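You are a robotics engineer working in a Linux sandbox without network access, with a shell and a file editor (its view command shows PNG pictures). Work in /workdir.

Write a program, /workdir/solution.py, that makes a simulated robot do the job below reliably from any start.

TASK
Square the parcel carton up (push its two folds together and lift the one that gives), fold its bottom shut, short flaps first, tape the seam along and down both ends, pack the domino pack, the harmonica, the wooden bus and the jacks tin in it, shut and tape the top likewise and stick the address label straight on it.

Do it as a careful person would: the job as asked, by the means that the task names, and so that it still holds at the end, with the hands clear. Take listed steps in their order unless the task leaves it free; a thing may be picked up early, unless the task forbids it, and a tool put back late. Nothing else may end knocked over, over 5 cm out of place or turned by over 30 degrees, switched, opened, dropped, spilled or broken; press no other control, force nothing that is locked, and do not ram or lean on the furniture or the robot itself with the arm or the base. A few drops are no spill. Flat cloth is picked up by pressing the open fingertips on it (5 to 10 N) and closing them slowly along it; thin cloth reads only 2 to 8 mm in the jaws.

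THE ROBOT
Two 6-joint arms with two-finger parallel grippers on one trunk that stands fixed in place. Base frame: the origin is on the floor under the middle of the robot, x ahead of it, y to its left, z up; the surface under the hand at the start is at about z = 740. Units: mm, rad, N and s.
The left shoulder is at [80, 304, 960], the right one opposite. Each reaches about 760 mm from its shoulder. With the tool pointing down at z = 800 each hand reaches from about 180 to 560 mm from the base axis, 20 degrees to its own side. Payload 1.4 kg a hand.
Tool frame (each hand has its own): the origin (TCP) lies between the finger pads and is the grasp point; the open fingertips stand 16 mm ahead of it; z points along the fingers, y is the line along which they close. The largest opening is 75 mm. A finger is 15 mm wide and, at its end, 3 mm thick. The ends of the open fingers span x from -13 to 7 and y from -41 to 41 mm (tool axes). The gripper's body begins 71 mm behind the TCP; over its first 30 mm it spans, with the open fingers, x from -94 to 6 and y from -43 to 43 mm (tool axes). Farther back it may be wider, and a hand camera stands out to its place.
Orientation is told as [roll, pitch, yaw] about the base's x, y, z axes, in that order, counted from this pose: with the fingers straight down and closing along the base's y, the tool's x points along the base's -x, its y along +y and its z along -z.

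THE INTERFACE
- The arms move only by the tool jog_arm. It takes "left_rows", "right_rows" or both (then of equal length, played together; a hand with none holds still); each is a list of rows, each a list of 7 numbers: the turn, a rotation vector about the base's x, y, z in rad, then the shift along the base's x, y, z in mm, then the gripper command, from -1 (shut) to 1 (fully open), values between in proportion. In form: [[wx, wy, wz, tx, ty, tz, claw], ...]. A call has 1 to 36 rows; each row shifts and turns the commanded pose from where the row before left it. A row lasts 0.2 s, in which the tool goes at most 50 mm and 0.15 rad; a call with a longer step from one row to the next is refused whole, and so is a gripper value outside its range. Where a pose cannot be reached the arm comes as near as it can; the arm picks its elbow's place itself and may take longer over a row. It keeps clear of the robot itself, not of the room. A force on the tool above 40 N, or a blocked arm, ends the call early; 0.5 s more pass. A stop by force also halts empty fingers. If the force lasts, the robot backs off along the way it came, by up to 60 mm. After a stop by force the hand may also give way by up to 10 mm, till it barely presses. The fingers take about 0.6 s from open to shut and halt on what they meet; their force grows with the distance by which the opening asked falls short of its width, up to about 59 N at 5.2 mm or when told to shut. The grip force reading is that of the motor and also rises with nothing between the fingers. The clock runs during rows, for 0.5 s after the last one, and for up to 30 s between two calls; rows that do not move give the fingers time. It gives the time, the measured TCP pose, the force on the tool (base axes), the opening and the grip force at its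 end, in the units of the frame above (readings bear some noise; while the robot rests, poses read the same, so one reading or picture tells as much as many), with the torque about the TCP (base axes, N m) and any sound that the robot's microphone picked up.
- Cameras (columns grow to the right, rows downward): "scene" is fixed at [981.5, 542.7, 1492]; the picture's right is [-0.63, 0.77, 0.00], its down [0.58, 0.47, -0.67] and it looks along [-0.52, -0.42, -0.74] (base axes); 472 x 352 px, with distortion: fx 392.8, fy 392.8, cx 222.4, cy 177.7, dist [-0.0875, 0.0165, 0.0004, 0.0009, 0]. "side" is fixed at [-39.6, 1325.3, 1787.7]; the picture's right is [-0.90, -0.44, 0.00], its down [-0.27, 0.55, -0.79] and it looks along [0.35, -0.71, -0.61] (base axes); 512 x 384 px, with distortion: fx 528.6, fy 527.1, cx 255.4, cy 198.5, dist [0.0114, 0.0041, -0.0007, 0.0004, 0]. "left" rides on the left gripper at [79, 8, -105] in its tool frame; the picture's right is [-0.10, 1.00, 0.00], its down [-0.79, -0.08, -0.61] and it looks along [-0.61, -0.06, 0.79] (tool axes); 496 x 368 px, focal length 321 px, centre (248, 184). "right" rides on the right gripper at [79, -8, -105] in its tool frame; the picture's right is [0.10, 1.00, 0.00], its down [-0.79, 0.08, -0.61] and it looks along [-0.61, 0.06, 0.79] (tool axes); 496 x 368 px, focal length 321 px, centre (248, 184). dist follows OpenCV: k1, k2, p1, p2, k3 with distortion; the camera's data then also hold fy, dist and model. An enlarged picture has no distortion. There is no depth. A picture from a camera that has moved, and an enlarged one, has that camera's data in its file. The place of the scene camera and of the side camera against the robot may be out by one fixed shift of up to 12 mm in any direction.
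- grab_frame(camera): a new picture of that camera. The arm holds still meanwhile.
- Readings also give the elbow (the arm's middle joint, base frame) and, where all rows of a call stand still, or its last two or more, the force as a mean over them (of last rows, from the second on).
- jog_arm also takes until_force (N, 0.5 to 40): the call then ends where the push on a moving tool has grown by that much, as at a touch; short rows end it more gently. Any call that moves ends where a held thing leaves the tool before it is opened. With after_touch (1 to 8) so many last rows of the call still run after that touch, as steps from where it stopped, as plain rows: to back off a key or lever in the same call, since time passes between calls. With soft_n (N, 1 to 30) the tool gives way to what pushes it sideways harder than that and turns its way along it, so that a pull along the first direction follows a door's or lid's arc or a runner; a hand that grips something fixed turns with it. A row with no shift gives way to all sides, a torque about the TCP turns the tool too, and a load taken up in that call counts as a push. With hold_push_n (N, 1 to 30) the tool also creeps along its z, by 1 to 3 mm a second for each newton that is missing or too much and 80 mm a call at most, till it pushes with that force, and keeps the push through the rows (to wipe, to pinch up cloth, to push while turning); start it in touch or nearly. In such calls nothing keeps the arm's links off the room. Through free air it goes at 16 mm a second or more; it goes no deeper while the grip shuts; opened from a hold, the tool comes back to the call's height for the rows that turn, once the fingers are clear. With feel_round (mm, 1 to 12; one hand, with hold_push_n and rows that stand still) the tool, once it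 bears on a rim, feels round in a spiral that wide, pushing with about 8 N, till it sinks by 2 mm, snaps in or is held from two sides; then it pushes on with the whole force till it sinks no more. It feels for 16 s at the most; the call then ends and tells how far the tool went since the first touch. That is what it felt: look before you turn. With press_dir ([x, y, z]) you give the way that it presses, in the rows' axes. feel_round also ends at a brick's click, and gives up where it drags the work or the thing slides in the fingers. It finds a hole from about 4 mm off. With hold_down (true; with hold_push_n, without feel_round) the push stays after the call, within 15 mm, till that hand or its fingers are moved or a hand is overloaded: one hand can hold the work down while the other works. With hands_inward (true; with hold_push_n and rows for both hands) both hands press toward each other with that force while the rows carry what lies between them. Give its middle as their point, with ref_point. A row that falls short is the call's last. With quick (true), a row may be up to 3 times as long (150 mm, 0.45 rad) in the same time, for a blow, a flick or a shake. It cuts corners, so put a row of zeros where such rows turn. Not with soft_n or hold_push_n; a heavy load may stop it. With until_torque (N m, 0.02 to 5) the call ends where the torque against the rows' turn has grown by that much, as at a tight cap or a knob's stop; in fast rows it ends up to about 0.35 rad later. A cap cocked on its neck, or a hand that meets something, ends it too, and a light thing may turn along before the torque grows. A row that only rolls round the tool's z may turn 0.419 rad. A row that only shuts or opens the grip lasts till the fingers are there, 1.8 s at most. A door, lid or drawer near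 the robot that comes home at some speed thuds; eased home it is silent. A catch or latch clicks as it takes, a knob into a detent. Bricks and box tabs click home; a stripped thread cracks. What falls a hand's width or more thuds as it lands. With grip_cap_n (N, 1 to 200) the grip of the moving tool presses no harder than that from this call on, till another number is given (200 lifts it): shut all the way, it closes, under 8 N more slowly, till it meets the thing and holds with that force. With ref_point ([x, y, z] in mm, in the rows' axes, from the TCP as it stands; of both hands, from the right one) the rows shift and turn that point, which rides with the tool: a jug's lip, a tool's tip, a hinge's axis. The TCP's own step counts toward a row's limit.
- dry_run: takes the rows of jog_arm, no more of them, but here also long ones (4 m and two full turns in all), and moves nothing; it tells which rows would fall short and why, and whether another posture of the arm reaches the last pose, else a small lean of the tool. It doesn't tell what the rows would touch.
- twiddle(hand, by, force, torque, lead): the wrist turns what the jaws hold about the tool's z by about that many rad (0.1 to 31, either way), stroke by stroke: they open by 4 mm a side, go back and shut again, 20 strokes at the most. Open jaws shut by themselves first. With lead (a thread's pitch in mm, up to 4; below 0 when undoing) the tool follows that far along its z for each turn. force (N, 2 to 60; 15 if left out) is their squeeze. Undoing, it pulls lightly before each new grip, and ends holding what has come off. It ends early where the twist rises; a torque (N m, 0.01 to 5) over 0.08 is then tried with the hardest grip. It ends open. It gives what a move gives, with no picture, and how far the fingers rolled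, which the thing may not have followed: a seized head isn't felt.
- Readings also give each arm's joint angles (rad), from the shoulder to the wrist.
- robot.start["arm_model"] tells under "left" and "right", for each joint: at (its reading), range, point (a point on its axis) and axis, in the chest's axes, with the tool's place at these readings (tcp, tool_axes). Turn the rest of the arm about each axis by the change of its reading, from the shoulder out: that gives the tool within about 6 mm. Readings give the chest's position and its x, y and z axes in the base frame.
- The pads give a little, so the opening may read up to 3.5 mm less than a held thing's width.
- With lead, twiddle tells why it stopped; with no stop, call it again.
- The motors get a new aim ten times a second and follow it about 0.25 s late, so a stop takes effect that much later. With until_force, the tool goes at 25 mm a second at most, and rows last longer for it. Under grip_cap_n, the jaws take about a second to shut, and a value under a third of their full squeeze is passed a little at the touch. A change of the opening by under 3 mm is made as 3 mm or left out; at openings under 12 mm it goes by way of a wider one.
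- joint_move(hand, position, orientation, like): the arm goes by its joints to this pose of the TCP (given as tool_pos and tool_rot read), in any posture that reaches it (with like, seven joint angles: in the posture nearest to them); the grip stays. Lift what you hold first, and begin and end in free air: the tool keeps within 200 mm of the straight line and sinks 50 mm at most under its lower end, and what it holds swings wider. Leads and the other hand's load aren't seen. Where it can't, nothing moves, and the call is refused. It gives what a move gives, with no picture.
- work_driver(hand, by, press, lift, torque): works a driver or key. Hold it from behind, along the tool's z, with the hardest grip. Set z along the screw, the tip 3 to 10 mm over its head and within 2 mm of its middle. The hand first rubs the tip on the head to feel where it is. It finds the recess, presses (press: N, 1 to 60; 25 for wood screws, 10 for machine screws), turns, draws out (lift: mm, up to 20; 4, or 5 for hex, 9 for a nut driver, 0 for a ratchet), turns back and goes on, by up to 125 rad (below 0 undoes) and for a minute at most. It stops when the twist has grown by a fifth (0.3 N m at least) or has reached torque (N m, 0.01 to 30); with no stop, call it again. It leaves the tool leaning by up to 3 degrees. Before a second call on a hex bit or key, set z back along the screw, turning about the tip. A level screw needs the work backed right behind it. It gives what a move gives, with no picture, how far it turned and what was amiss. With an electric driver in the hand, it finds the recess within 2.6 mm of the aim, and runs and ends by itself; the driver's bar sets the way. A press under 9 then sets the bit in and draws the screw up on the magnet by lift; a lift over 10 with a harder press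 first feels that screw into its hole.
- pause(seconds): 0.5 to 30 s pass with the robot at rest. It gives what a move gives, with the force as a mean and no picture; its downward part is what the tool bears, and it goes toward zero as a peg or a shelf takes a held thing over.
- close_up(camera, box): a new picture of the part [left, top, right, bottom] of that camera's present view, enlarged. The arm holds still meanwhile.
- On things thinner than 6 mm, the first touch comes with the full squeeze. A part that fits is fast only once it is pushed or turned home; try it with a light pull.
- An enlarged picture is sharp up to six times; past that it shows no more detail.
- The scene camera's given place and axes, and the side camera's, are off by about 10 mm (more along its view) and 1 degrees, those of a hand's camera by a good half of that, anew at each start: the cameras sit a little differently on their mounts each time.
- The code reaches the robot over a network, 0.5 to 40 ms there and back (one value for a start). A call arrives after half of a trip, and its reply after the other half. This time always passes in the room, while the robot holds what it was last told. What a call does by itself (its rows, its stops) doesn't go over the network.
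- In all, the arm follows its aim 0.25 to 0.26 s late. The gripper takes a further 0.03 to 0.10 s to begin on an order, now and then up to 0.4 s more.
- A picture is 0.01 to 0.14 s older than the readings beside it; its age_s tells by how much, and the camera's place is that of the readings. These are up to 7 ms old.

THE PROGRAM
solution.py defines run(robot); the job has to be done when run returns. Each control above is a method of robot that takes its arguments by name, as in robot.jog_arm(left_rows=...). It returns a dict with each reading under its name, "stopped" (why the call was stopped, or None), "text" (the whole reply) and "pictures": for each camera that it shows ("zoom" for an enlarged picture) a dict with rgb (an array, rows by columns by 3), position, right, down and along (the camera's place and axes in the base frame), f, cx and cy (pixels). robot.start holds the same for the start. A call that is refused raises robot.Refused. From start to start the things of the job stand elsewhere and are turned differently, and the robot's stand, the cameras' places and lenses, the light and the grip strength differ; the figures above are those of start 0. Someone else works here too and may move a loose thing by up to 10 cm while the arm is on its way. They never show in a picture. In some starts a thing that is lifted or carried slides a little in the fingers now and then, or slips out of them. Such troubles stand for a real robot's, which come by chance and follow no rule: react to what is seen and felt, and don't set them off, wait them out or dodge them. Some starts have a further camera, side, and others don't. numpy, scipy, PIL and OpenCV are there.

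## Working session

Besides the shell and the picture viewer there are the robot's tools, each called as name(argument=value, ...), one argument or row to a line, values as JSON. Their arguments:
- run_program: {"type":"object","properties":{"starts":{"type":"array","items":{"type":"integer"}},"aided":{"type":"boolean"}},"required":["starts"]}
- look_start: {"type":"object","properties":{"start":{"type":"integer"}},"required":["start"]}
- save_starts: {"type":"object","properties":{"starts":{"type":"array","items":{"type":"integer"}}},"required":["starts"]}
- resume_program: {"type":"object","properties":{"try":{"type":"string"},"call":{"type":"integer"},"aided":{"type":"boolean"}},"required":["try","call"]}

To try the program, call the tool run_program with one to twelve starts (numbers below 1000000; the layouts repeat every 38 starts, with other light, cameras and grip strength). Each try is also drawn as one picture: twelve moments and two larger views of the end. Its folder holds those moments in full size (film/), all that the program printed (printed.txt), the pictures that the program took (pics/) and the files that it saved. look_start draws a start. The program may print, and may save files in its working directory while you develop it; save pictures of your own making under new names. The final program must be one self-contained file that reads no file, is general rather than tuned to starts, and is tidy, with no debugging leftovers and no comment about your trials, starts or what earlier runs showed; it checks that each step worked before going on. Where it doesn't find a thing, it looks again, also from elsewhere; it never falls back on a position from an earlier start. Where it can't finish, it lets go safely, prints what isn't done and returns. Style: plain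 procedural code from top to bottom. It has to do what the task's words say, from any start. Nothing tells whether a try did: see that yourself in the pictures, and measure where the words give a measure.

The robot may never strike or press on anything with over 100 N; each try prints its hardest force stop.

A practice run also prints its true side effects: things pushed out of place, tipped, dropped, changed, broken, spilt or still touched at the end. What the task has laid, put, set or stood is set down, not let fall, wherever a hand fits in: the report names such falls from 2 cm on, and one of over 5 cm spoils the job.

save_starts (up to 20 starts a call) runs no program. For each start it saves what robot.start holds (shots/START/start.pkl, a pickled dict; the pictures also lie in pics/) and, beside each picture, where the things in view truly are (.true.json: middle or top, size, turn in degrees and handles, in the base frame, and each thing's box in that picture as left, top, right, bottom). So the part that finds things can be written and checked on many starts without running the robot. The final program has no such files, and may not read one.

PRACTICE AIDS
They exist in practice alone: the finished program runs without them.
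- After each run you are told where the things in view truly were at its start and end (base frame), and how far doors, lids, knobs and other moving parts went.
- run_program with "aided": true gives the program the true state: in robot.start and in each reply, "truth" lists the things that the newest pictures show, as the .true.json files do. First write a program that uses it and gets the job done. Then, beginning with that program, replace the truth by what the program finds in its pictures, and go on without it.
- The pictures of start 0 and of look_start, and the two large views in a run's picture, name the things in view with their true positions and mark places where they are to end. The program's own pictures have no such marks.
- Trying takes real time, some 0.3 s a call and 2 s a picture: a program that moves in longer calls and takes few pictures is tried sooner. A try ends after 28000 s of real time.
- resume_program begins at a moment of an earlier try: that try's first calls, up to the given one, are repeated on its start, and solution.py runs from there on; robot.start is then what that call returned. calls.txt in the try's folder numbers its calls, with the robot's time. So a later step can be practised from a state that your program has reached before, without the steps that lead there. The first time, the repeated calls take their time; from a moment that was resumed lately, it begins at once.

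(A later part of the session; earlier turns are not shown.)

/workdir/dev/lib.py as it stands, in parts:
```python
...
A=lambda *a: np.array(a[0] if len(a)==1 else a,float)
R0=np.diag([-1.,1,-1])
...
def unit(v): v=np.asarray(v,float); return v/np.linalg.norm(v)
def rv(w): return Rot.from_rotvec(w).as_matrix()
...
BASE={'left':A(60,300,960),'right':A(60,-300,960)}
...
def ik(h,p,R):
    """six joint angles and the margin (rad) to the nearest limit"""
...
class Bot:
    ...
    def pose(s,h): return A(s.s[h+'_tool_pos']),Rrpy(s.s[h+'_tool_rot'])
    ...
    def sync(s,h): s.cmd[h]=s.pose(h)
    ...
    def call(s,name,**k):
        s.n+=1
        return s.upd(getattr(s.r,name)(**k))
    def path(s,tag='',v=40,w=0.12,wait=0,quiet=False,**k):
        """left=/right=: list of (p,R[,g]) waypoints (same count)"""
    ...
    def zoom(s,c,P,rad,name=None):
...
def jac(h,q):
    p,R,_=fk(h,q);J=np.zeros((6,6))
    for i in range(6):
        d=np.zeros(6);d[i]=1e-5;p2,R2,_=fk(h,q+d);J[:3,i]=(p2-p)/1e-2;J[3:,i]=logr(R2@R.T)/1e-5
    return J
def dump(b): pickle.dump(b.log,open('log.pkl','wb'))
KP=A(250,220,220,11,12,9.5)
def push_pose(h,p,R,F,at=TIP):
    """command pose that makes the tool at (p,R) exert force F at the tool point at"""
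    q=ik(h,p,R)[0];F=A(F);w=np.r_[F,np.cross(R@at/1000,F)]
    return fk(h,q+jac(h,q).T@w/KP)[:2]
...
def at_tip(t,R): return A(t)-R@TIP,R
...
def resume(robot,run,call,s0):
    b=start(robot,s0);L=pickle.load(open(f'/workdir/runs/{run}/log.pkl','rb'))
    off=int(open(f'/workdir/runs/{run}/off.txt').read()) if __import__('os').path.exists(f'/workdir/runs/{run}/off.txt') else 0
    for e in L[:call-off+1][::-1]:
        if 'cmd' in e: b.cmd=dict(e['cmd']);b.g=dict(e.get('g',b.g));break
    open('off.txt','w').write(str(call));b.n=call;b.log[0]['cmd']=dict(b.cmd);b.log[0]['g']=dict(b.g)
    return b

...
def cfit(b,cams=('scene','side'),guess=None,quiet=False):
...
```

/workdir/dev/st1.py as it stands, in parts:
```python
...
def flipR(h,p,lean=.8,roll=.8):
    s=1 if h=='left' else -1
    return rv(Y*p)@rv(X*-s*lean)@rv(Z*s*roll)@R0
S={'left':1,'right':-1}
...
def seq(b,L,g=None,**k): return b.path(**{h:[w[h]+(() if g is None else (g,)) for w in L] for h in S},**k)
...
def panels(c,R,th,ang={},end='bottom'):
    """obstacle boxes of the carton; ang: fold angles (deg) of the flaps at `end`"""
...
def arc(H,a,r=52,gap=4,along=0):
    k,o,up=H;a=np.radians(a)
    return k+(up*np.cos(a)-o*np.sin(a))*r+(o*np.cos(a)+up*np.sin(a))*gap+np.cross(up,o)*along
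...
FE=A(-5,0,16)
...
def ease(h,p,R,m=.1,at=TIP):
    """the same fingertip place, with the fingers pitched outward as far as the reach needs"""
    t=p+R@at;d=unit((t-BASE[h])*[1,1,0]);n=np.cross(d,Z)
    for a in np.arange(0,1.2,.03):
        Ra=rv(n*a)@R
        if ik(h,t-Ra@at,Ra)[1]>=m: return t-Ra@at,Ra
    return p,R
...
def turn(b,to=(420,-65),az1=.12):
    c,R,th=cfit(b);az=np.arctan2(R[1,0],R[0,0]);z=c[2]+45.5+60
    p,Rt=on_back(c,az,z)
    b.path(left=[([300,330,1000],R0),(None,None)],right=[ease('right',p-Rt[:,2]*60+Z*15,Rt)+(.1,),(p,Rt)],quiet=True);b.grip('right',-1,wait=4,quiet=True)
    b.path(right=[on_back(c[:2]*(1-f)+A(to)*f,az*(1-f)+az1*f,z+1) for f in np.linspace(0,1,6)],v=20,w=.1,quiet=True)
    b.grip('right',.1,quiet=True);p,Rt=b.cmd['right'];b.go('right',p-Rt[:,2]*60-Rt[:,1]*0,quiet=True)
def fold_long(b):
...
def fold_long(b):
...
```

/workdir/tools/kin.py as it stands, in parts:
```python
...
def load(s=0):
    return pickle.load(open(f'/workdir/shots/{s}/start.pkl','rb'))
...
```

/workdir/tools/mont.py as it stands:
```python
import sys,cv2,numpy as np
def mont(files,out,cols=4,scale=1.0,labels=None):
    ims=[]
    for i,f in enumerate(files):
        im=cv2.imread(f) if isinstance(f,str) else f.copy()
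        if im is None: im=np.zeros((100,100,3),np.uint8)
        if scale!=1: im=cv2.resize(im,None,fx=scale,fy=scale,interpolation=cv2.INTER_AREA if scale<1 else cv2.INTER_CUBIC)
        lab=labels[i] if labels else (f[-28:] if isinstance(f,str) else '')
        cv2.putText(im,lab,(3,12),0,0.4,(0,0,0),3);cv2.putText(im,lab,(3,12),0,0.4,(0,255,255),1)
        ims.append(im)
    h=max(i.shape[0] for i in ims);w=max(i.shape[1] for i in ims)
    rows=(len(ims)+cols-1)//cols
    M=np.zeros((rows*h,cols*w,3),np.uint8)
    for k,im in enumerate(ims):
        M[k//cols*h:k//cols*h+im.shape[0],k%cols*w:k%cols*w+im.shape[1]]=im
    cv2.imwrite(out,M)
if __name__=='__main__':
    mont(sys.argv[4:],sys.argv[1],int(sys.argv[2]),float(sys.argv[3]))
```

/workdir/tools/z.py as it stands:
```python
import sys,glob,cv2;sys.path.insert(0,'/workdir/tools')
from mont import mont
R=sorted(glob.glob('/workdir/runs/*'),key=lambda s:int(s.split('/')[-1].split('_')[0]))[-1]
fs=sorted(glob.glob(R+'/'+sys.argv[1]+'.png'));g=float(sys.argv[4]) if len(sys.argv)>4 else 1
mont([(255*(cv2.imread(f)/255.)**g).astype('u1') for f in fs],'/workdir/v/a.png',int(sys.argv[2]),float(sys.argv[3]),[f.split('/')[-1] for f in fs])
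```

resume_program(
  try="048_start30",
  call=64,
  aided=true,
)

```text
start 30: the program ran to its end; ended at 164 s after 34 calls; force stops 0; side effects: none; picture: runs/052_start30/film.png
truly, at the start (base frame, mm): parcel carton middle [455.0, 105.0, 751.0], turned -90.0 degrees; domino pack middle [321.0, 433.0, 763.0], turned -67.0 degrees; parcel carton inside top [415.0, 105.0, 827.0], turned -90.0 degrees; harmonica middle [335.0, 315.0, 759.0], turned -93.0 degrees; wooden bus middle [419.0, -409.0, 764.0], turned 57.0 degrees; jacks tin middle [406.0, 328.0, 763.0], turned -79.0 degrees; address label middle [523.0, 340.0, 824.0], turned -90.0 degrees; parcel carton back bottom flap middle [371.0, -45.0, 760.0], turned to 0.0 degrees (shut 90.0, open 0.0); parcel carton right bottom flap middle [375.0, -80.0, 753.0], turned to -0.0 degrees (shut 90.0, open 0.0); parcel carton front bottom flap middle [371.0, 105.0, 751.0], turned to 0.0 degrees (shut 90.0, open 0.0); parcel carton back wall middle [455.0, -45.0, 760.0], turned to 178.0 degrees (shut 90.0, open 0.0); parcel carton left bottom flap middle [375.0, 140.0, 757.0], turned to 0.0 degrees (shut 90.0, open 0.0); parcel carton right wall middle [455.0, -80.0, 753.0], turned to 2.0 degrees (shut 90.0, open 0.0); packing board middle [455.0, 30.0, 744.0], turned -90.0 degrees; parcel carton left wall middle [455.0, 140.0, 757.0], turned to 2.0 degrees (shut 90.0, open 0.0); parcel carton back top flap middle [539.0, -45.0, 760.0], turned to 0.0 degrees (shut 90.0, open 0.0)
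truly, at the end (base frame, mm): parcel carton middle [350.0, 12.0, 870.0], turned -91.0 degrees; domino pack middle [321.0, 433.0, 763.0], turned -68.0 degrees; harmonica middle [335.0, 315.0, 759.0], turned -93.0 degrees; wooden bus middle [419.0, -409.0, 764.0], turned 57.0 degrees; jacks tin middle [406.0, 328.0, 763.0], turned -79.0 degrees; address label middle [523.0, 340.0, 824.0], turned -90.0 degrees; parcel carton left bottom flap middle [426.0, 82.0, 917.0], turned to 82.2 degrees (shut 90.0, open 0.0); parcel carton right bottom flap middle [427.0, -67.0, 919.0], turned to 79.3 degrees (shut 90.0, open 0.0); parcel carton left wall middle [429.0, 119.0, 870.0], turned to 87.4 degrees (shut 90.0, open 0.0); parcel carton right wall middle [425.0, -104.0, 870.0], turned to 87.4 degrees (shut 90.0, open 0.0); parcel carton front bottom flap middle [350.0, 12.0, 954.0], turned to 0.2 degrees (shut 90.0, open 0.0); parcel carton back bottom flap middle [506.0, 3.0, 954.0], turned to -4.0 degrees (shut 90.0, open 0.0); parcel carton back wall middle [503.0, 3.0, 870.0], turned to 92.6 degrees (shut 90.0, open 0.0); parcel carton left top flap middle [429.0, 119.0, 791.0], turned to 0.0 degrees (shut 90.0, open 0.0); parcel carton right top flap middle [425.0, -104.0, 791.0], turned to 0.0 degrees (shut 90.0, open 0.0); parcel carton front top flap middle [350.0, 12.0, 787.0], turned to 0.9 degrees (shut 90.0, open 0.0)
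truly, parts that move: parcel carton back bottom flap turns from 90 (shut) to 0 (open) degrees: 0 at the start, -4 to 0 on the way, -4 at the end; parcel carton right bottom flap turns from 90 (shut) to 0 (open) degrees: -0 at the start, -0 to 131.6 on the way, 79.3 at the end; parcel carton front bottom flap turns from 90 (shut) to 0 (open) degrees: 0 at the start, -1.2 to 0.3 on the way, 0.2 at the end; parcel carton back wall turns from 90 (shut) to 0 (open) degrees: 178 at the start, 92.6 to 178 on the way, 92.6 at the end; parcel carton left bottom flap turns from 90 (shut) to 0 (open) degrees: 0 at the start, 0 to 136 on the way, 82.2 at the end; parcel carton right wall turns from 90 (shut) to 0 (open) degrees: 2 at the start, 2 to 87.4 on the way, 87.4 at the end; parcel carton left wall turns from 90 (shut) to 0 (open) degrees: 2 at the start, 2 to 87.4 on the way, 87.4 at the end; parcel carton back top flap turns from 90 (shut) to 0 (open) degrees: 0 at the start, 0 to 0 on the way, 0 at the end
  CARTON [425.8   6.  870.3] u [  2. 100.   0.] w [   0.    0. -100.] th 87.4 e1 Kb=-4 fb=-0 lb=70 lt=0 rb=67 rt=0
[68] t=98.9      l [422.2  72.2 898.9] err [ 0.5 -3.7  4.7] [-1.7 -0.5 -0.5] F [ 1.  -0.7  2.2] w 0.0 40.9
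    r [421.5 -60.2 897.3] err [2.4 3.5 3.1] [ 0.7 -0.9  0.6] F [-2.4 -1.   2.4] w 0.0 42.0
  CARTON [427.    6.5 870.3] u [  2. 100.  -0.] w [  -0.   -0. -100.] th 87.2 e1 Kb=-4 fb=-0 ft=1 lb=125 lt=0 rb=119 rt=0
  CARTON [426.8   6.5 870.3] u [  2. 100.  -0.] w [   0.   -0. -100.] th 87.4 e1 Kb=-4 fb=-0 ft=1 lb=75 lt=0 rb=71 rt=0
[75] t=110.5      l [422.   76.4 893.2] err [ 0.2 -5.9  7.5] [-2.6 -0.3 -1.1] F [ 1.4  0.7 10.8] w 0.0 41.0
    r [421.7 -62.1 890. ] err [2.7 8.  4.3] [ 1.9 -0.8  0.8] F [-2.9 -1.8  6. ] w 0.0 41.8
  CARTON [427.    6.7 870.3] u [  2. 100.  -0.] w [  -0.   -0. -100.] th 87.3 e1 Kb=-4 fb=-0 ft=0 lb=132 lt=0 rb=126 rt=0
  CARTON [427.    7.  870.3] u [  2. 100.   0.] w [  -0.    0. -100.] th 87.4 e1 Kb=-4 fb=0 ft=1 lb=78 lt=0 rb=75 rt=0
[82] t=118.1      l [421.3  76.5 892.8] err [-0.5 -5.8  7.1] [-2.7 -0.1 -1.1] F [-1.6  1.4 10.4] w 0.0 41.5
    r [421.3 -63.1 890.1] err [2.3 7.  4.4] [ 1.6 -1.   0.6] F [0.7 0.3 5.1] w 0.0 41.5
  CARTON [427.    7.  870.3] u [  2. 100.   0.] w [  -0.    0. -100.] th 87.3 e1 Kb=-4 fb=0 ft=1 lb=132 lt=0 rb=127 rt=0
  CARTON [427.    7.2 870.3] u [  2. 100.  -0.] w [  -0.   -0. -100.] th 87.4 e1 Kb=-4 fb=0 ft=1 lb=80 lt=0 rb=76 rt=0
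[89] t=131.9      l [421.1  80.9 889.3] err [ -0.8 -10.7  10.9] [-4.  -0.2 -1. ] F [ 1.5 -2.2 18.5] w 0.0 41.6
    r [420.5 -68.6 886.8] err [ 1.7 10.8  8.4] [ 3.1 -0.4  0.5] F [ 0.5  1.  16.7] w 0.0 41.9
  CARTON [426.5   7.4 870.3] u [  1. 100.  -0.] w [  -0.   -0. -100.] th 87.3 e1 Kb=-4 fb=-1 ft=1 lb=136 lt=0 rb=132 rt=0
  CARTON [426.8   7.5 870.3] u [  2. 100.  -0.] w [   0.   -0. -100.] th 87.4 e1 Kb=-4 fb=0 ft=1 lb=82 lt=0 rb=79 rt=0
  CARTON [426.8   7.5 870.3] u [  2. 100.  -0.] w [   0.   -0. -100.] th 87.4 e1 Kb=-4 fb=0 ft=1 lb=82 lt=0 rb=79 rt=0
```

```bash
cd /workdir; cat > solution.py <<'E'
import sys;sys.path.insert(0,'/workdir/dev')
from st1 import *
def run(robot):
    b=resume(robot,'052_start30',98,30)
    b.path(left=[ease('left',b.cmd['left'][0]+[0,70,70],b.cmd['left'][1])],right=[ease('right',b.cmd['right'][0]+[0,-70,70],b.cmd['right'][1])],quiet=True)
    turn(b,(398,-95),.17);print(b.n)
    fold_long(b);print(b.n)
    dump(b)
E
tail -2 runs/052_start30/calls.txt; python dev/mock.py
```

```text
97 163.9 s grab_frame
98 163.9 s grab_frame  MARGIN left -0.49 [308.1   7.7 974.5]
  MARGIN right -2.8 [547.8   2.9 973.5]
  MARGIN left -0.39 [377.6   5.9 958.6]
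  MARGIN right -2.49 [478.2   3.4 957.6]
  GAP 2 [377.6   5.9 958.6] [478.2   3.4 957.6]
  MARGIN left -0.21 [371.1   6.1 964.4]
  MARGIN right -1.55 [465.7   3.3 920.3]
  GAP -3 [371.1   6.1 964.4] [465.7   3.3 920.3]
  MARGIN left -0.21 [390.1   5.3 921.3]
  MARGIN right -1.73 [488.4   3.4 966. ]
  GAP -3 [390.1   5.3 921.3] [488.4   3.4 966. ]
  MARGIN left -0.25 [ 310.2   10.8 1010.7]
  MARGIN right -2.57 [ 542.8    3.  1018.5]
  GAP 4 [ 310.2   10.8 1010.7] [ 542.8    3.  1018.5]
mock ok
```

resume_program(
  try="052_start30",
  call=98,
  aided=true,
)

```text
start 30: the program ran to its end; ended at 200 s after 25 calls; force stops 0; side effects: none; picture: runs/053_start30/film.png
truly, at the start (base frame, mm): parcel carton middle [455.0, 105.0, 751.0], turned -90.0 degrees; domino pack middle [321.0, 433.0, 763.0], turned -67.0 degrees; parcel carton inside top [415.0, 105.0, 827.0], turned -90.0 degrees; harmonica middle [335.0, 315.0, 759.0], turned -93.0 degrees; wooden bus middle [419.0, -409.0, 764.0], turned 57.0 degrees; jacks tin middle [406.0, 328.0, 763.0], turned -79.0 degrees; address label middle [523.0, 340.0, 824.0], turned -90.0 degrees; parcel carton back bottom flap middle [371.0, -45.0, 760.0], turned to 0.0 degrees (shut 90.0, open 0.0); parcel carton right bottom flap middle [375.0, -80.0, 753.0], turned to -0.0 degrees (shut 90.0, open 0.0); parcel carton front bottom flap middle [371.0, 105.0, 751.0], turned to 0.0 degrees (shut 90.0, open 0.0); parcel carton back wall middle [455.0, -45.0, 760.0], turned to 178.0 degrees (shut 90.0, open 0.0); parcel carton left bottom flap middle [375.0, 140.0, 757.0], turned to 0.0 degrees (shut 90.0, open 0.0); parcel carton right wall middle [455.0, -80.0, 753.0], turned to 2.0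 degrees (shut 90.0, open 0.0); packing board middle [455.0, 30.0, 744.0], turned -90.0 degrees; parcel carton left wall middle [455.0, 140.0, 757.0], turned to 2.0 degrees (shut 90.0, open 0.0); parcel carton back top flap middle [539.0, -45.0, 760.0], turned to 0.0 degrees (shut 90.0, open 0.0)
truly, at the end (base frame, mm): parcel carton middle [408.0, -14.0, 870.0], turned -173.0 degrees; domino pack middle [321.0, 433.0, 763.0], turned -67.0 degrees; parcel carton inside top [418.0, -91.0, 910.0], turned -173.0 degrees; harmonica middle [335.0, 315.0, 759.0], turned -93.0 degrees; wooden bus middle [419.0, -409.0, 764.0], turned 57.0 degrees; jacks tin middle [406.0, 328.0, 763.0], turned -79.0 degrees; address label middle [523.0, 340.0, 824.0], turned -90.0 degrees; parcel carton back bottom flap middle [422.0, -166.0, 954.0], turned to 2.9 degrees (shut 90.0, open 0.0); parcel carton front bottom flap middle [408.0, -15.0, 954.0], turned to 1.4 degrees (shut 90.0, open 0.0); parcel carton back wall middle [422.0, -168.0, 870.0], turned to 92.1 degrees (shut 90.0, open 0.0); parcel carton right bottom flap middle [341.0, -102.0, 920.0], turned to 79.0 degrees (shut 90.0, open 0.0); parcel carton left bottom flap middle [488.0, -80.0, 918.0], turned to 81.5 degrees (shut 90.0, open 0.0); parcel carton right wall middle [304.0, -105.0, 870.0], turned to 87.9 degrees (shut 90.0, open 0.0); parcel carton left wall middle [526.0, -77.0, 870.0], turned to 87.9 degrees (shut 90.0, open 0.0); parcel carton front top flap middle [408.0, -15.0, 787.0], turned to 0.2 degrees (shut 90.0, open 0.0); parcel carton back top flap middle [422.0, -167.0, 787.0], turned to 1.4 degrees (shut 90.0, open 0.0)
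truly, parts that move: parcel carton back bottom flap turns from 90 (shut) to 0 (open) degrees: 0 at the start, -4 to 18.5 on the way, 2.9 at the end; parcel carton right bottom flap turns from 90 (shut) to 0 (open) degrees: -0 at the start, -0 to 131.6 on the way, 79 at the end; parcel carton front bottom flap turns from 90 (shut) to 0 (open) degrees: 0 at the start, -1.2 to 13.6 on the way, 1.4 at the end; parcel carton back wall turns from 90 (shut) to 0 (open) degrees: 178 at the start, 89.7 to 178 on the way, 92.1 at the end; parcel carton left bottom flap turns from 90 (shut) to 0 (open) degrees: 0 at the start, 0 to 136 on the way, 81.5 at the end; parcel carton right wall turns from 90 (shut) to 0 (open) degrees: 2 at the start, 2 to 90.3 on the way, 87.9 at the end; parcel carton left wall turns from 90 (shut) to 0 (open) degrees: 2 at the start, 2 to 90.3 on the way, 87.9 at the end; parcel carton back top flap turns from 90 (shut) to 0 (open) degrees: 0 at the start, -1.2 to 2.2 on the way, 1.4 at the end
  CARTON [426.8   7.5 870.3] u [  2. 100.  -0.] w [   0.   -0. -100.] th 87.4 e1 Kb=-4 fb=0 ft=1 lb=82 lt=0 rb=79 rt=0
   UNREACH right [503.5   6.2 976.8] [0.48, 0.96, 0.49, 1.31, 0.97, -0.95] -0.0
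106
  CARTON [394.5 -91.8 870.4] u [99. 15.  0.] w [   0.   -0. -100.] th 87.4 e1 Kb=-1 Kt=-1 fb=0 lb=82 rb=79 rt=0
[110] t=181.9      l [379.  -15.  945.7] err [ -4.6  28.6 -13.1] [6.4 1.4 1.5] F [-5.3 21.3 11.8] w 0.0 41.7
    r [ 413.7 -167.7  948.3] err [ 15.1 -26.8 -10.5] [-8.  -4.9 -1.5] F [  2.4 -22.2  12.4] w 0.0 40.2
  CARTON [394.5 -94.2 870.4] u [99. 14.  0.] w [  -0.    0. -100.] th 90.3 e1 Kb=18 Kt=0 fb=14 ft=1 lb=82 rb=80
[113] t=183.6      l [378.   -6.  945.9] err [ -4.7  31.2 -18.8] [8.3 1.7 2.2] F [-2.9 17.8 11.1] w 0.0 41.0
    r [ 416.5 -164.3  909.4] err [ 20.1 -35.7 -12.2] [-10.5  -6.   -2.2] F [  2.8 -20.3   9.2] w 0.0 40.1
  CARTON [393.5 -85.7 870.3] u [99. 15. -0.] w [   0.   -0. -100.] th 90.2 e1 Kb=3 Kt=-1 fb=12 ft=7 lb=82 rb=79
[117] t=192.3      l [377.3 -22.4 916.3] err [-7.8 33.7 -5.2] [7.  2.9 2.1] F [-3.  27.1 27. ] w 0.0 40.8
    r [ 412.8 -182.5  945. ] err [ 12.4 -31.6 -22.2] [-11.1  -4.1  -0.9] F [ -0.5 -17.5   0.4] w 0.0 40.2
  CARTON [ 392.  -112.1  886.4] u [99. 12. -0.] w [  3. -24. -97.] th 88.3 e1 Kb=3 Kt=2 fb=7 ft=-1 lb=82 rb=79
  CARTON [415.  -90.9 870.4] u [99. 13. -0.] w [   0.   -0. -100.] th 87.9 e1 Kb=3 Kt=1 fb=1 ft=0 lb=82 rb=79
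123
```

```bash
cd /workdir
cat >> dev/st1.py <<'E'
def dp(h,H,a,r=55):
    k,o,up=H;s=S[h];az=np.arctan2(s*o[1],s*o[0])-np.pi/2
    R=rv(Z*az)@rv(Y*-.35)@rv(X*-s*np.interp(a,[60,90,120,150],[.5,.4,.25,.08]))@R0
    return at_tip(arc(H,a,r,1.75+np.interp(a,[60,150],[2,3])),R)
E
cat > solution.py <<'E'
import sys;sys.path.insert(0,'/workdir/dev')
from st1 import *
def run(robot):
    b=resume(robot,'052_start30',98,30)
    c,R,th=cfit(b);O,H=panels(c,R,np.pi/2);H={h:max((H['front'],H['back'],H['left'],H['right']),key=lambda k:S[h]*k[1][1]) for h in S}
    P=lambda a,**k:{h:dp(h,H[h],a,**k) for h in S}
    Q={h:push_pose(h,*dp(h,H[h],143,r=60),H[h][1]*18-Z*20) for h in S}
    seq(b,[P(a) for a in(80,100,120,135)]+[Q],v=12);b.call('pause',seconds=10);cfit(b)
    seq(b,[P(a) for a in range(135,54,-15)],v=12,quiet=True);cfit(b)
    b.path(left=[ease('left',b.cmd['left'][0]+[0,70,70],b.cmd['left'][1])],right=[ease('right',b.cmd['right'][0]+[0,-70,70],b.cmd['right'][1])],quiet=True)
    turn(b,(398,-95),.17);print(b.n)
    fold_long(b);print(b.n)
    dump(b)
E
```

```text
(no output)
```

resume_program(
  try="052_start30",
  call=98,
  aided=true,
)

```text
start 30: the program ran to its end; ended at 218 s after 34 calls; force stops 1, the hardest at 41 N; side effects: none; picture: runs/054_start30/film.png
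truly, at the start (base frame, mm): parcel carton middle [455.0, 105.0, 751.0], turned -90.0 degrees; domino pack middle [321.0, 433.0, 763.0], turned -67.0 degrees; parcel carton inside top [415.0, 105.0, 827.0], turned -90.0 degrees; harmonica middle [335.0, 315.0, 759.0], turned -93.0 degrees; wooden bus middle [419.0, -409.0, 764.0], turned 57.0 degrees; jacks tin middle [406.0, 328.0, 763.0], turned -79.0 degrees; address label middle [523.0, 340.0, 824.0], turned -90.0 degrees; parcel carton back bottom flap middle [371.0, -45.0, 760.0], turned to 0.0 degrees (shut 90.0, open 0.0); parcel carton right bottom flap middle [375.0, -80.0, 753.0], turned to -0.0 degrees (shut 90.0, open 0.0); parcel carton front bottom flap middle [371.0, 105.0, 751.0], turned to 0.0 degrees (shut 90.0, open 0.0); parcel carton back wall middle [455.0, -45.0, 760.0], turned to 178.0 degrees (shut 90.0, open 0.0); parcel carton left bottom flap middle [375.0, 140.0, 757.0], turned to 0.0 degrees (shut 90.0, open 0.0); parcel carton right wall middle [455.0, -80.0, 753.0], turned to 2.0 degrees (shut 90.0, open 0.0); packing board middle [455.0, 30.0, 744.0], turned -90.0 degrees; parcel carton left wall middle [455.0, 140.0, 757.0], turned to 2.0 degrees (shut 90.0, open 0.0); parcel carton back top flap middle [539.0, -45.0, 760.0], turned to 0.0 degrees (shut 90.0, open 0.0)
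truly, at the end (base frame, mm): parcel carton middle [424.0, -33.0, 870.0], turned -174.0 degrees; domino pack middle [321.0, 433.0, 763.0], turned -68.0 degrees; parcel carton inside top [431.0, -109.0, 910.0], turned -174.0 degrees; harmonica middle [335.0, 315.0, 759.0], turned -93.0 degrees; wooden bus middle [419.0, -409.0, 764.0], turned 57.0 degrees; jacks tin middle [406.0, 328.0, 763.0], turned -79.0 degrees; address label middle [523.0, 340.0, 824.0], turned -90.0 degrees; parcel carton front bottom flap middle [424.0, -34.0, 954.0], turned to 1.3 degrees (shut 90.0, open 0.0); parcel carton back bottom flap middle [432.0, -185.0, 954.0], turned to 2.0 degrees (shut 90.0, open 0.0); parcel carton back wall middle [432.0, -187.0, 870.0], turned to 92.6 degrees (shut 90.0, open 0.0); parcel carton right bottom flap middle [355.0, -119.0, 913.0], turned to 88.5 degrees (shut 90.0, open 0.0); parcel carton left bottom flap middle [501.0, -101.0, 909.0], turned to 94.5 degrees (shut 90.0, open 0.0); parcel carton right wall middle [316.0, -121.0, 870.0], turned to 87.4 degrees (shut 90.0, open 0.0); parcel carton front top flap middle [424.0, -32.0, 787.0], turned to -1.2 degrees (shut 90.0, open 0.0); parcel carton back top flap middle [432.0, -186.0, 787.0], turned to 1.4 degrees (shut 90.0, open 0.0); parcel carton left wall middle [539.0, -99.0, 870.0], turned to 87.4 degrees (shut 90.0, open 0.0)
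truly, parts that move: parcel carton back bottom flap turns from 90 (shut) to 0 (open) degrees: 0 at the start, -4 to 15.9 on the way, 2 at the end; parcel carton right bottom flap turns from 90 (shut) to 0 (open) degrees: -0 at the start, -0 to 151.8 on the way, 88.5 at the end; parcel carton front bottom flap turns from 90 (shut) to 0 (open) degrees: 0 at the start, -0.4 to 8.2 on the way, 1.3 at the end; parcel carton back wall turns from 90 (shut) to 0 (open) degrees: 178 at the start, 91.6 to 178 on the way, 92.6 at the end; parcel carton left bottom flap turns from 90 (shut) to 0 (open) degrees: 0 at the start, 0 to 159.1 on the way, 94.5 at the end; parcel carton right wall turns from 90 (shut) to 0 (open) degrees: 2 at the start, 2 to 88.4 on the way, 87.4 at the end; parcel carton left wall turns from 90 (shut) to 0 (open) degrees: 2 at the start, 2 to 88.4 on the way, 87.4 at the end; parcel carton back top flap turns from 90 (shut) to 0 (open) degrees: 0 at the start, -1 to 2.2 on the way, 1.4 at the end
  CARTON [426.8   7.5 870.3] u [  2. 100.  -0.] w [   0.   -0. -100.] th 87.4 e1 Kb=-4 fb=0 ft=1 lb=82 lt=0 rb=79 rt=0
[101] t=168.4  STOP    l [394.8  98.3 878.4] err [ 25.7 -76.4  18.4] [-21.5  -5.5   2.1] F [ 0.6 -4.  10.3] w 0.0 41.6
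    r [394.6 -83.  876.6] err [31.5 80.1 16.3] [21.1 -6.9 -2.1] F [-2.1  2.9 10.2] w 0.0 0.0
    ! stops so far: 1, the hardest at 41 N
    ! stopped in row 18 (right hand): the force on the tool passed its limit at 41 N (the readings are from after the stop); the command
  CARTON [406.8   6.2 869.3] u [  2. 100.   0.] w [   1.   -0. -100.] th 85.9 e1 Kb=-4 Kt=-0 fb=8 ft=14 lb=159 lt=0 rb=152 rt=0
  CARTON [430.2   8.8 870.3] u [  3. 100.   0.] w [   0.    0. -100.] th 87.4 e1 Kb=-4 Kt=0 fb=-0 ft=-0 lb=100 lt=0 rb=101 rt=0
  CARTON [430.2   8.7 870.3] u [  4. 100.  -0.] w [  -0.   -0. -100.] th 87.4 e1 Kb=-4 fb=-0 lb=100 lt=0 rb=101 rt=0
   UNREACH right [506.9   6.  975.8] [0.48, 0.97, 0.48, 1.3, 0.98, -0.93] -0.01
   UNREACH right [506.9   6.  975.8] [0.48, 0.97, 0.48, 1.3, 0.98, -0.93] -0.01
   UNREACH right [506.9   6.  976.8] [0.48, 0.97, 0.46, 1.31, 0.98, -0.93] -0.03
115
  CARTON [ 407.  -109.5  870.4] u [99. 14.  0.] w [   0.   -0. -100.] th 87.8 e1 Kb=-1 Kt=0 fb=-0 lb=95 rb=89 rt=0
[119] t=199.9      l [392.5 -29.5 943.6] err [ -4.2  31.8 -15.2] [8.6 0.8 1.4] F [-3.5 12.1  3.3] w 0.0 41.6
    r [ 414.4 -189.9  947.4] err [  4.  -31.2 -11.4] [-8.5 -3.2 -0.4] F [  1.9 -10.5   6.6] w 0.0 41.0
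    ! stops so far: 1, the hardest at 41 N
  CARTON [ 407.5 -111.5  870.4] u [99. 14.  0.] w [   0.   -0. -100.] th 87.4 e1 Kb=16 Kt=1 fb=8 ft=1 lb=95 rb=89
[122] t=201.7      l [391.6 -21.1 944.3] err [ -4.3  33.7 -20.4] [10.1  1.6  2.2] F [1.3 8.3 2.9] w 0.0 41.5
    r [ 417.2 -186.   909.9] err [  8.8 -39.6 -11.6] [-11.1  -4.1  -1. ] F [  1.5 -11.7   6.4] w 0.0 40.5
    ! stops so far: 1, the hardest at 41 N
  CARTON [ 406.1 -103.6  870.4] u [99. 14.  0.] w [   0.   -0. -100.] th 87.4 e1 Kb=2 Kt=-1 fb=6 ft=6 lb=95 rb=89
[126] t=210.3      l [392.7 -39.  905.8] err [ -5.4  34.7 -15.7] [9.3 1.3 1.2] F [-0.5  8.5  3.8] w 0.0 42.4
    r [ 415.2 -200.4  951.5] err [  3.2 -31.7 -15.7] [-10.1  -2.9  -0.5] F [-2.2 -7.8 -1.4] w 0.0 40.8
    ! stops so far: 1, the hardest at 41 N
  CARTON [ 404.8 -123.7  879.6] u [99. 12. -0.] w [  1. -12. -99.] th 87.4 e1 Kb=2 Kt=2 fb=8 ft=-2 lb=95 rb=89
  CARTON [ 427.8 -110.   870.4] u [100.  10.   0.] w [   0.   -0. -100.] th 87.4 e1 Kb=2 Kt=1 fb=1 ft=-1 lb=94 rb=88
132
```

```bash
cd /workdir
cat >> dev/st1.py <<'E'
def side_pose(h,H,a,r=58,gap=0,along=0,lean=None,p=0,roll=-np.pi/2):
    k,o,up=H;s=S[h];az=np.arctan2(s*o[1],s*o[0])-np.pi/2
    R=rv(Z*az)@rv(Z*s*p)@flipR(h,0,lean or np.interp(a,[0,45,90],[1.25,.95,.68]),roll)
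    return arc(H,a,r,gap+1.75,along)-R@FE,R
E
cat > /tmp/t.py <<'E'
import sys;sys.path.insert(0,'/workdir/dev')
from st1 import *
c=A(407,-109.5,870.4);u=unit([99,14,0]);R=np.c_[u,np.cross(-Z,u),-Z]
O,H=panels(c,R,np.pi/2);H={h:max((H['front'],H['back']),key=lambda k:S[h]*k[1][1]) for h in S}
for h in S:
  for roll in(-np.pi/2,0,np.pi/2):
    for p in(0,.2,.4,.6):
      print(h,round(roll,1),p,[round(ik(h,*side_pose(h,H[h],a,p=p,roll=roll))[1],2) for a in(0,20,45,70,90)])
E
python /tmp/t.py
```

```text
left -1.6 0 [np.float64(0.67), np.float64(0.79), np.float64(0.93), np.float64(1.02), np.float64(0.88)]
left -1.6 0.2 [np.float64(0.83), np.float64(1.01), np.float64(1.11), np.float64(1.12), np.float64(0.98)]
left -1.6 0.4 [np.float64(0.75), np.float64(0.94), np.float64(1.18), np.float64(1.18), np.float64(1.03)]
left -1.6 0.6 [np.float64(0.72), np.float64(0.91), np.float64(1.16), np.float64(1.19), np.float64(1.04)]
left 0 0 [np.float64(0.6), np.float64(0.71), np.float64(0.86), np.float64(0.98), np.float64(0.91)]
left 0 0.2 [np.float64(0.79), np.float64(0.85), np.float64(0.9), np.float64(0.93), np.float64(0.94)]
left 0 0.4 [np.float64(0.66), np.float64(0.69), np.float64(0.72), np.float64(0.73), np.float64(0.74)]
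left 0 0.6 [np.float64(0.55), np.float64(0.56), np.float64(0.55), np.float64(0.55), np.float64(0.54)]
left 1.6 0 [np.float64(-0.64), np.float64(-0.55), np.float64(-0.49), np.float64(-0.45), np.float64(-0.43)]
left 1.6 0.2 [np.float64(-0.82), np.float64(-0.76), np.float64(-0.71), np.float64(-0.68), np.float64(-0.66)]
left 1.6 0.4 [np.float64(-0.95), np.float64(-0.92), np.float64(-0.9), np.float64(-0.89), np.float64(-0.89)]
left 1.6 0.6 [np.float64(-1.06), np.float64(-1.06), np.float64(-1.08), np.float64(-1.07), np.float64(-1.06)]
right -1.6 0 [np.float64(-0.28), np.float64(-0.0), np.float64(0.25), np.float64(0.4), np.float64(0.47)]
right -1.6 0.2 [np.float64(0.23), np.float64(0.42), np.float64(0.59), np.float64(0.66), np.float64(0.68)]
right -1.6 0.4 [np.float64(0.31), np.float64(0.47), np.float64(0.67), np.float64(0.84), np.float64(0.86)]
right -1.6 0.6 [np.float64(0.44), np.float64(0.6), np.float64(0.8), np.float64(0.96), np.float64(1.01)]
right 0 0 [np.float64(-0.3), np.float64(-0.03), np.float64(0.2), np.float64(0.34), np.float64(0.42)]
right 0 0.2 [np.float64(0.21), np.float64(0.42), np.float64(0.55), np.float64(0.61), np.float64(0.64)]
right 0 0.4 [np.float64(0.29), np.float64(0.44), np.float64(0.63), np.float64(0.8), np.float64(0.84)]
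right 0 0.6 [np.float64(0.38), np.float64(0.54), np.float64(0.72), np.float64(0.88), np.float64(1.0)]
right 1.6 0 [np.float64(-0.16), np.float64(0.07), np.float64(0.29), np.float64(0.43), np.float64(0.51)]
right 1.6 0.2 [np.float64(0.29), np.float64(0.43), np.float64(0.47), np.float64(0.36), np.float64(0.31)]
right 1.6 0.4 [np.float64(0.29), np.float64(0.21), np.float64(0.12), np.float64(0.06), np.float64(0.04)]
right 1.6 0.6 [np.float64(-0.23), np.float64(-0.21), np.float64(-0.22), np.float64(-0.24), np.float64(-0.24)]
```

```bash
cd /workdir; cat > solution.py <<'E'
import sys;sys.path.insert(0,'/workdir/dev')
from st1 import *
def run(robot):
    b=resume(robot,'054_start30',115,30)
    c,R,th=cfit(b);O,H=panels(c,R,np.pi/2);H={h:max((H['front'],H['back']),key=lambda k:S[h]*k[1][1]) for h in S}
    P=lambda a,c=None,**k:{h:side_pose(h,H[h],a if h=='left' or c is None else c,p=.1 if h=='left' else .25,**k) for h in S}
    E=lambda W:{h:ease(h,*W[h]) for h in W}
    seq(b,[E(P(0,gap=45,r=100)),P(0,gap=20)],g=.3,quiet=True)
    for a in(10,20,30,45,60):
        seq(b,[P(a-8),P(a)],v=10);cfit(b,('scene',))
        if a==30: b.zoom('side',c+Z*70,130,'a');b.zoom('scene',c+Z*70,130,'b')
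    dump(b)
E
python dev/mock.py
```

```text
  MARGIN right -0.51 [ 447.8 -233.   940.5]
  MARGIN right -0.24 [ 436.7 -205.8  948.5]
  MARGIN right 0.01 [ 432.8 -196.4  949.8]
mock ok
```

resume_program(
  try="054_start30",
  call=115,
  aided=true,
)

```text
start 30: the program ran to its end; ended at 204 s after 15 calls; force stops 1, the hardest at 41 N; side effects: parcel back bottom is still touched; parcel front bottom is still touched; picture: runs/055_start30/film.png
truly, at the start (base frame, mm): parcel carton middle [455.0, 105.0, 751.0], turned -90.0 degrees; domino pack middle [321.0, 433.0, 763.0], turned -67.0 degrees; parcel carton inside top [415.0, 105.0, 827.0], turned -90.0 degrees; harmonica middle [335.0, 315.0, 759.0], turned -93.0 degrees; wooden bus middle [419.0, -409.0, 764.0], turned 57.0 degrees; jacks tin middle [406.0, 328.0, 763.0], turned -79.0 degrees; address label middle [523.0, 340.0, 824.0], turned -90.0 degrees; parcel carton back bottom flap middle [371.0, -45.0, 760.0], turned to 0.0 degrees (shut 90.0, open 0.0); parcel carton right bottom flap middle [375.0, -80.0, 753.0], turned to -0.0 degrees (shut 90.0, open 0.0); parcel carton front bottom flap middle [371.0, 105.0, 751.0], turned to 0.0 degrees (shut 90.0, open 0.0); parcel carton back wall middle [455.0, -45.0, 760.0], turned to 178.0 degrees (shut 90.0, open 0.0); parcel carton left bottom flap middle [375.0, 140.0, 757.0], turned to 0.0 degrees (shut 90.0, open 0.0); parcel carton right wall middle [455.0, -80.0, 753.0], turned to 2.0 degrees (shut 90.0, open 0.0); packing board middle [455.0, 30.0, 744.0], turned -90.0 degrees; parcel carton left wall middle [455.0, 140.0, 757.0], turned to 2.0 degrees (shut 90.0, open 0.0); parcel carton back top flap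 middle [539.0, -45.0, 760.0], turned to 0.0 degrees (shut 90.0, open 0.0)
truly, at the end (base frame, mm): parcel carton middle [401.0, -44.0, 870.0], turned -172.0 degrees; domino pack middle [321.0, 433.0, 763.0], turned -68.0 degrees; parcel carton inside top [413.0, -120.0, 910.0], turned -172.0 degrees; harmonica middle [335.0, 315.0, 759.0], turned -93.0 degrees; wooden bus middle [419.0, -409.0, 764.0], turned 57.0 degrees; jacks tin middle [406.0, 328.0, 763.0], turned -79.0 degrees; address label middle [523.0, 340.0, 824.0], turned -90.0 degrees; parcel carton back bottom flap middle [413.0, -163.0, 932.0], turned to 64.6 degrees (shut 90.0, open 0.0); parcel carton front bottom flap middle [402.0, -47.0, 954.0], turned to 4.9 degrees (shut 90.0, open 0.0); parcel carton back wall middle [418.0, -197.0, 870.0], turned to 92.6 degrees (shut 90.0, open 0.0); parcel carton right bottom flap middle [337.0, -133.0, 913.0], turned to 89.0 degrees (shut 90.0, open 0.0); parcel carton left bottom flap middle [482.0, -108.0, 909.0], turned to 94.9 degrees (shut 90.0, open 0.0); parcel carton front top flap middle [401.0, -44.0, 787.0], turned to -0.4 degrees (shut 90.0, open 0.0); parcel carton right wall middle [299.0, -137.0, 870.0], turned to 87.4 degrees (shut 90.0, open 0.0); parcel carton left wall middle [520.0, -104.0, 870.0], turned to 87.4 degrees (shut 90.0, open 0.0); parcel carton back top flap middle [417.0, -192.0, 787.0], turned to 6.3 degrees (shut 90.0, open 0.0)
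truly, parts that move: parcel carton back bottom flap turns from 90 (shut) to 0 (open) degrees: 0 at the start, -4 to 64.6 on the way, 64.6 at the end; parcel carton right bottom flap turns from 90 (shut) to 0 (open) degrees: -0 at the start, -0 to 151.8 on the way, 89 at the end; parcel carton front bottom flap turns from 90 (shut) to 0 (open) degrees: 0 at the start, -0.4 to 10.5 on the way, 4.9 at the end; parcel carton back wall turns from 90 (shut) to 0 (open) degrees: 178 at the start, 91.6 to 178 on the way, 92.6 at the end; parcel carton left bottom flap turns from 90 (shut) to 0 (open) degrees: 0 at the start, 0 to 159.1 on the way, 94.9 at the end; parcel carton right wall turns from 90 (shut) to 0 (open) degrees: 2 at the start, 2 to 88.4 on the way, 87.4 at the end; parcel carton left wall turns from 90 (shut) to 0 (open) degrees: 2 at the start, 2 to 88.4 on the way, 87.4 at the end; parcel carton back top flap turns from 90 (shut) to 0 (open) degrees: 0 at the start, 0 to 6.3 on the way, 6.3 at the end
  CARTON [ 407.  -109.5  870.4] u [99. 14.  0.] w [   0.   -0. -100.] th 87.8 e1 Kb=-1 Kt=0 fb=-0 lb=95 rb=89 rt=0
   UNREACH right [ 422.3 -248.4 1016.2] [-0.26, 0.46, 1.43, 1.67, 0.35, -2.01] -0.14
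[119] t=200.0      l [390.4 -11.6 969. ] err [-3.  13.9 -5.7] [ 0.9 -1.9  3.4] F [-0.9  2.5 -0.4] w 48.8 0.2
    r [ 413.7 -210.   968.5] err [ -0.9 -16.2  -6.2] [-0.7 -3.1 -3.4] F [ 1.9 -3.1  0.2] w 48.5 0.1
    ! stops so far: 1, the hardest at 41 N
  CARTON [ 406.7 -109.5  870.4] u [99. 14. -0.] w [  -0.    0. -100.] th 87.4 e1 Kb=-0 Kt=0 fb=1 ft=1 lb=95 rb=89
[121] t=200.9      l [391.1 -17.  963. ] err [ -3.7  18.4 -10.5] [ 2.1 -1.6  4.2] F [-1.   5.   0.1] w 48.8 0.0
    r [ 414.2 -203.4  964. ] err [  0.9 -19.5  -9.5] [-2.  -3.9 -3.8] F [ 2.5 -5.1  1.5] w 48.5 0.1
    ! stops so far: 1, the hardest at 41 N
  CARTON [ 406.7 -110.5  870.4] u [99. 14. -0.] w [  -0.    0. -100.] th 87.4 e1 Kb=7 Kt=1 fb=7 ft=1 lb=95 rb=89
[123] t=201.9      l [391.5 -20.9 956.3] err [ -4.7  23.9 -14.3] [ 3.6 -1.3  4.4] F [-4.1  8.8  0.2] w 48.8 0.1
    r [ 413.9 -196.3  962.5] err [  1.9 -21.8  -8.1] [-2.5 -4.1 -3.8] F [ 2.1 -7.3  2.6] w 48.5 0.1
    ! stops so far: 1, the hardest at 41 N
  CARTON [ 407.3 -111.6  870.4] u [99. 14.  0.] w [   0.   -0. -100.] th 87.4 e1 Kb=18 Kt=2 fb=10 ft=1 lb=95 rb=89
[127] t=202.9      l [390.4 -24.4 942. ] err [ -7.6  33.  -21.3] [ 6.4 -0.8  4.5] F [-3.  11.7  0.6] w 48.8 0.1
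    r [ 413.5 -186.2  955.9] err [  3.1 -24.3  -7.5] [-3.3 -5.1 -3.8] F [ 1.  -8.4  5. ] w 48.5 0.1
    ! stops so far: 1, the hardest at 41 N
  CARTON [ 409.  -116.5  870.4] u [99. 15.  0.] w [   0.   -0. -100.] th 87.4 e1 Kb=39 Kt=4 fb=8 ft=-0 lb=95 rb=89
[129] t=203.8      l [389.7 -27.8 930.6] err [ -9.8  39.6 -22.4] [ 7.6 -0.9  3.9] F [-4.6 12.7  1.6] w 48.8 0.1
    r [ 412.2 -179.1  944.7] err [  3.1 -27.2  -8.3] [-4.3 -5.3 -3.6] F [-2.6 -9.6  5.7] w 48.5 0.0
    ! stops so far: 1, the hardest at 41 N
  CARTON [ 409.5 -120.5  870.4] u [99. 15.  0.] w [   0.   -0. -100.] th 87.4 e1 Kb=65 Kt=6 fb=5 ft=-0 lb=95 rb=89
```

```bash
cd /workdir; cat > tools/jerr.py <<'E'
import sys,glob;sys.path.insert(0,'/workdir/dev')
from lib import *
R_=glob.glob('/workdir/runs/'+sys.argv[1]+'_*')[0];L=pickle.load(open(R_+'/log.pkl','rb'))
off=int(open(R_+'/off.txt').read()) if glob.glob(R_+'/off.txt') else 0
np.set_printoptions(precision=2)
for i,e in enumerate(L):
    if 'cmd' in e and 'left_tool_pos' in e and int(sys.argv[2])<=i+off<=int(sys.argv[3]):
        for h in BASE:
            qc=ik(h,*e['cmd'][h])[0];qm=A(e[h+'_joint angles'])[[0,1,3,4,5,6]]
            J=jac(h,qm);w=A(list(e[h+'_force'])+list(e[h+'_ft_torque']))
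            print(i+off,h[0],'dq deg',np.degrees(qm-qc),'tau read',J.T@w,'kp*dq',KP*(qm-qc),'F',A(e[h+'_force']))
E
python tools/jerr.py 055 117 130; python tools/z.py '[ab]' 2 1
```

```text
118 l dq deg [-0.23 -3.31  4.54 -1.8   3.51 -0.73] tau read [-0.07 -0.68 -0.9  -0.39 -0.03 -0.01] kp*dq [ -1.   -12.7   17.45  -0.35   0.74  -0.12] F [ 0.8 -0.4  1.8]
118 r dq deg [-2.68 -4.04  6.73 -8.58  0.36  3.5 ] tau read [-0.81 -0.17 -0.54 -0.27  0.07 -0.07] kp*dq [-11.71 -15.5   25.86  -1.65   0.07   0.58] F [ 1.2 -2.1  0.6]
119 l dq deg [-0.19 -3.06  5.02 -2.97  3.73 -0.04] tau read [-0.53  0.12  0.66  0.34  0.05  0.01] kp*dq [ -0.84 -11.75  19.29  -0.57   0.78  -0.01] F [-0.9  2.5 -0.4]
119 r dq deg [-2.57 -3.63  6.15 -7.47  0.46  2.02] tau read [-1.22 -0.03 -0.61 -0.4   0.28 -0.11] kp*dq [-11.23 -13.92  23.63  -1.43   0.1    0.34] F [ 1.9 -3.1  0.2]
121 l dq deg [-0.14 -3.38  5.85 -2.54  4.84  0.06] tau read [-1.19 -0.06  0.9   0.55  0.15 -0.07] kp*dq [ -0.6  -12.96  22.48  -0.49   1.01   0.01] F [-1.   5.   0.1]
121 r dq deg [-2.57 -4.11  6.83 -8.36  1.99  1.8 ] tau read [-1.95 -0.46 -1.15 -0.59  0.4  -0.18] kp*dq [-11.2  -15.79  26.23  -1.61   0.42   0.3 ] F [ 2.5 -5.1  1.5]
123 l dq deg [-0.13 -3.6   6.12 -1.07  5.64 -0.38] tau read [-1.42 -0.05  2.17  1.44  0.13 -0.02] kp*dq [ -0.58 -13.84  23.49  -0.21   1.18  -0.06] F [-4.1  8.8  0.2]
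123 r dq deg [-2.66 -4.14  6.36 -7.29  2.61  1.05] tau read [-2.65 -0.74 -1.26 -0.47  0.64 -0.14] kp*dq [-11.59 -15.88  24.41  -1.4    0.55   0.17] F [ 2.1 -7.3  2.6]
127 l dq deg [-0.13 -3.66  6.51  1.04  6.96 -1.08] tau read [-2.67 -0.08  2.42  1.82  0.65 -0.15] kp*dq [ -0.58 -14.06  25.01   0.2    1.46  -0.18] F [-3.  11.7  0.6]
127 r dq deg [-2.39 -4.63  6.7  -7.17  3.72  0.3 ] tau read [-2.84 -1.6  -1.61 -0.34  0.65 -0.21] kp*dq [-10.42 -17.77  25.73  -1.38   0.78   0.05] F [ 1.  -8.4  5. ]
129 l dq deg [-0.27 -3.95  7.31  1.45  7.19 -1.48] tau read [-2.43 -0.34  2.74  2.31  0.61 -0.14] kp*dq [ -1.19 -15.16  28.08   0.28   1.51  -0.25] F [-4.6 12.7  1.6]
129 r dq deg [-2.21 -4.66  6.67 -6.52  5.09 -0.36] tau read [-2.84 -1.8  -0.65  0.52  0.8  -0.08] kp*dq [ -9.66 -17.9   25.6   -1.25   1.07  -0.06] F [-2.6 -9.6  5.7]
```

View /workdir/v/a.png

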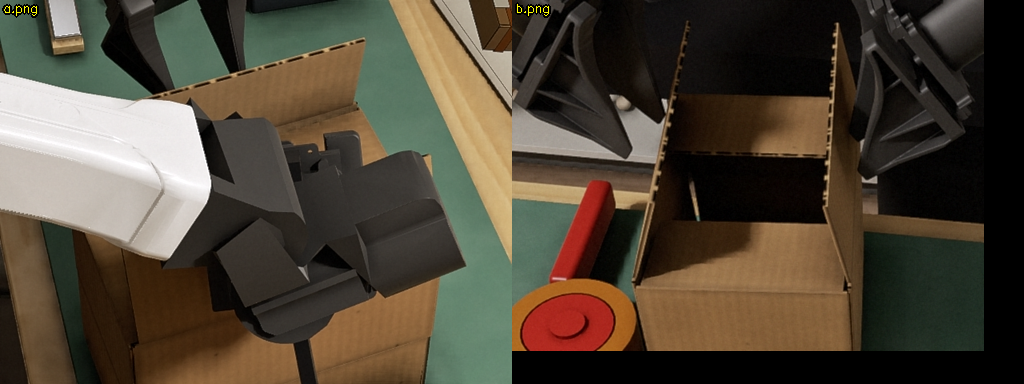

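```bash
cd /workdir
cat >> dev/st1.py <<'E'
def nrm(H,a):
    k,o,up=H;a=np.radians(a);return -(o*np.cos(a)+up*np.sin(a))
def polar(H,p):
    k,o,up=H;d=p-k;return np.degrees(np.arctan2(-d@o,d@up)),np.hypot(d@o,d@up)
def resync(b,hs=('left','right')):
    for h in hs: b.sync(h)
E
cat > solution.py <<'E'
import sys;sys.path.insert(0,'/workdir/dev')
from st1 import *
def run(robot):
    b=resume(robot,'049_start30',71,30);resync(b)
    c,R,th=cfit(b);O,H=panels(c,R,np.pi/2);H={h:max((H['front'],H['back']),key=lambda k:S[h]*k[1][1]) for h in S}
    P=lambda a,F=0,**k:{h:push_pose(h,*side_pose(h,H[h],a,p=.2,**k),nrm(H[h],a)*F,FE) for h in S}
    E=lambda W:{h:ease(h,*W[h]) for h in W}
    seq(b,[E(P(0,gap=30,r=100)),P(0,gap=15)],g=-1)
    for a,F in((5,4),(10,6),(15,7),(20,8),(30,9),(45,10),(60,10)):
        seq(b,[P(a,F)],v=8);print([A(polar(H[h],b.pose(h)[0]+b.pose(h)[1]@FE)) for h in S]);cfit(b,('scene',))
        if a==20: b.zoom('scene',c+Z*70,130,'b')
    dump(b)
E
python dev/mock.py
```

```text
  MARGIN right -0.12 [ 409.8 -203.5  974.3]
  GAP 43 [372.3 -46.8 934.6] [ 388.6 -138.4  943. ]
mock ok
```

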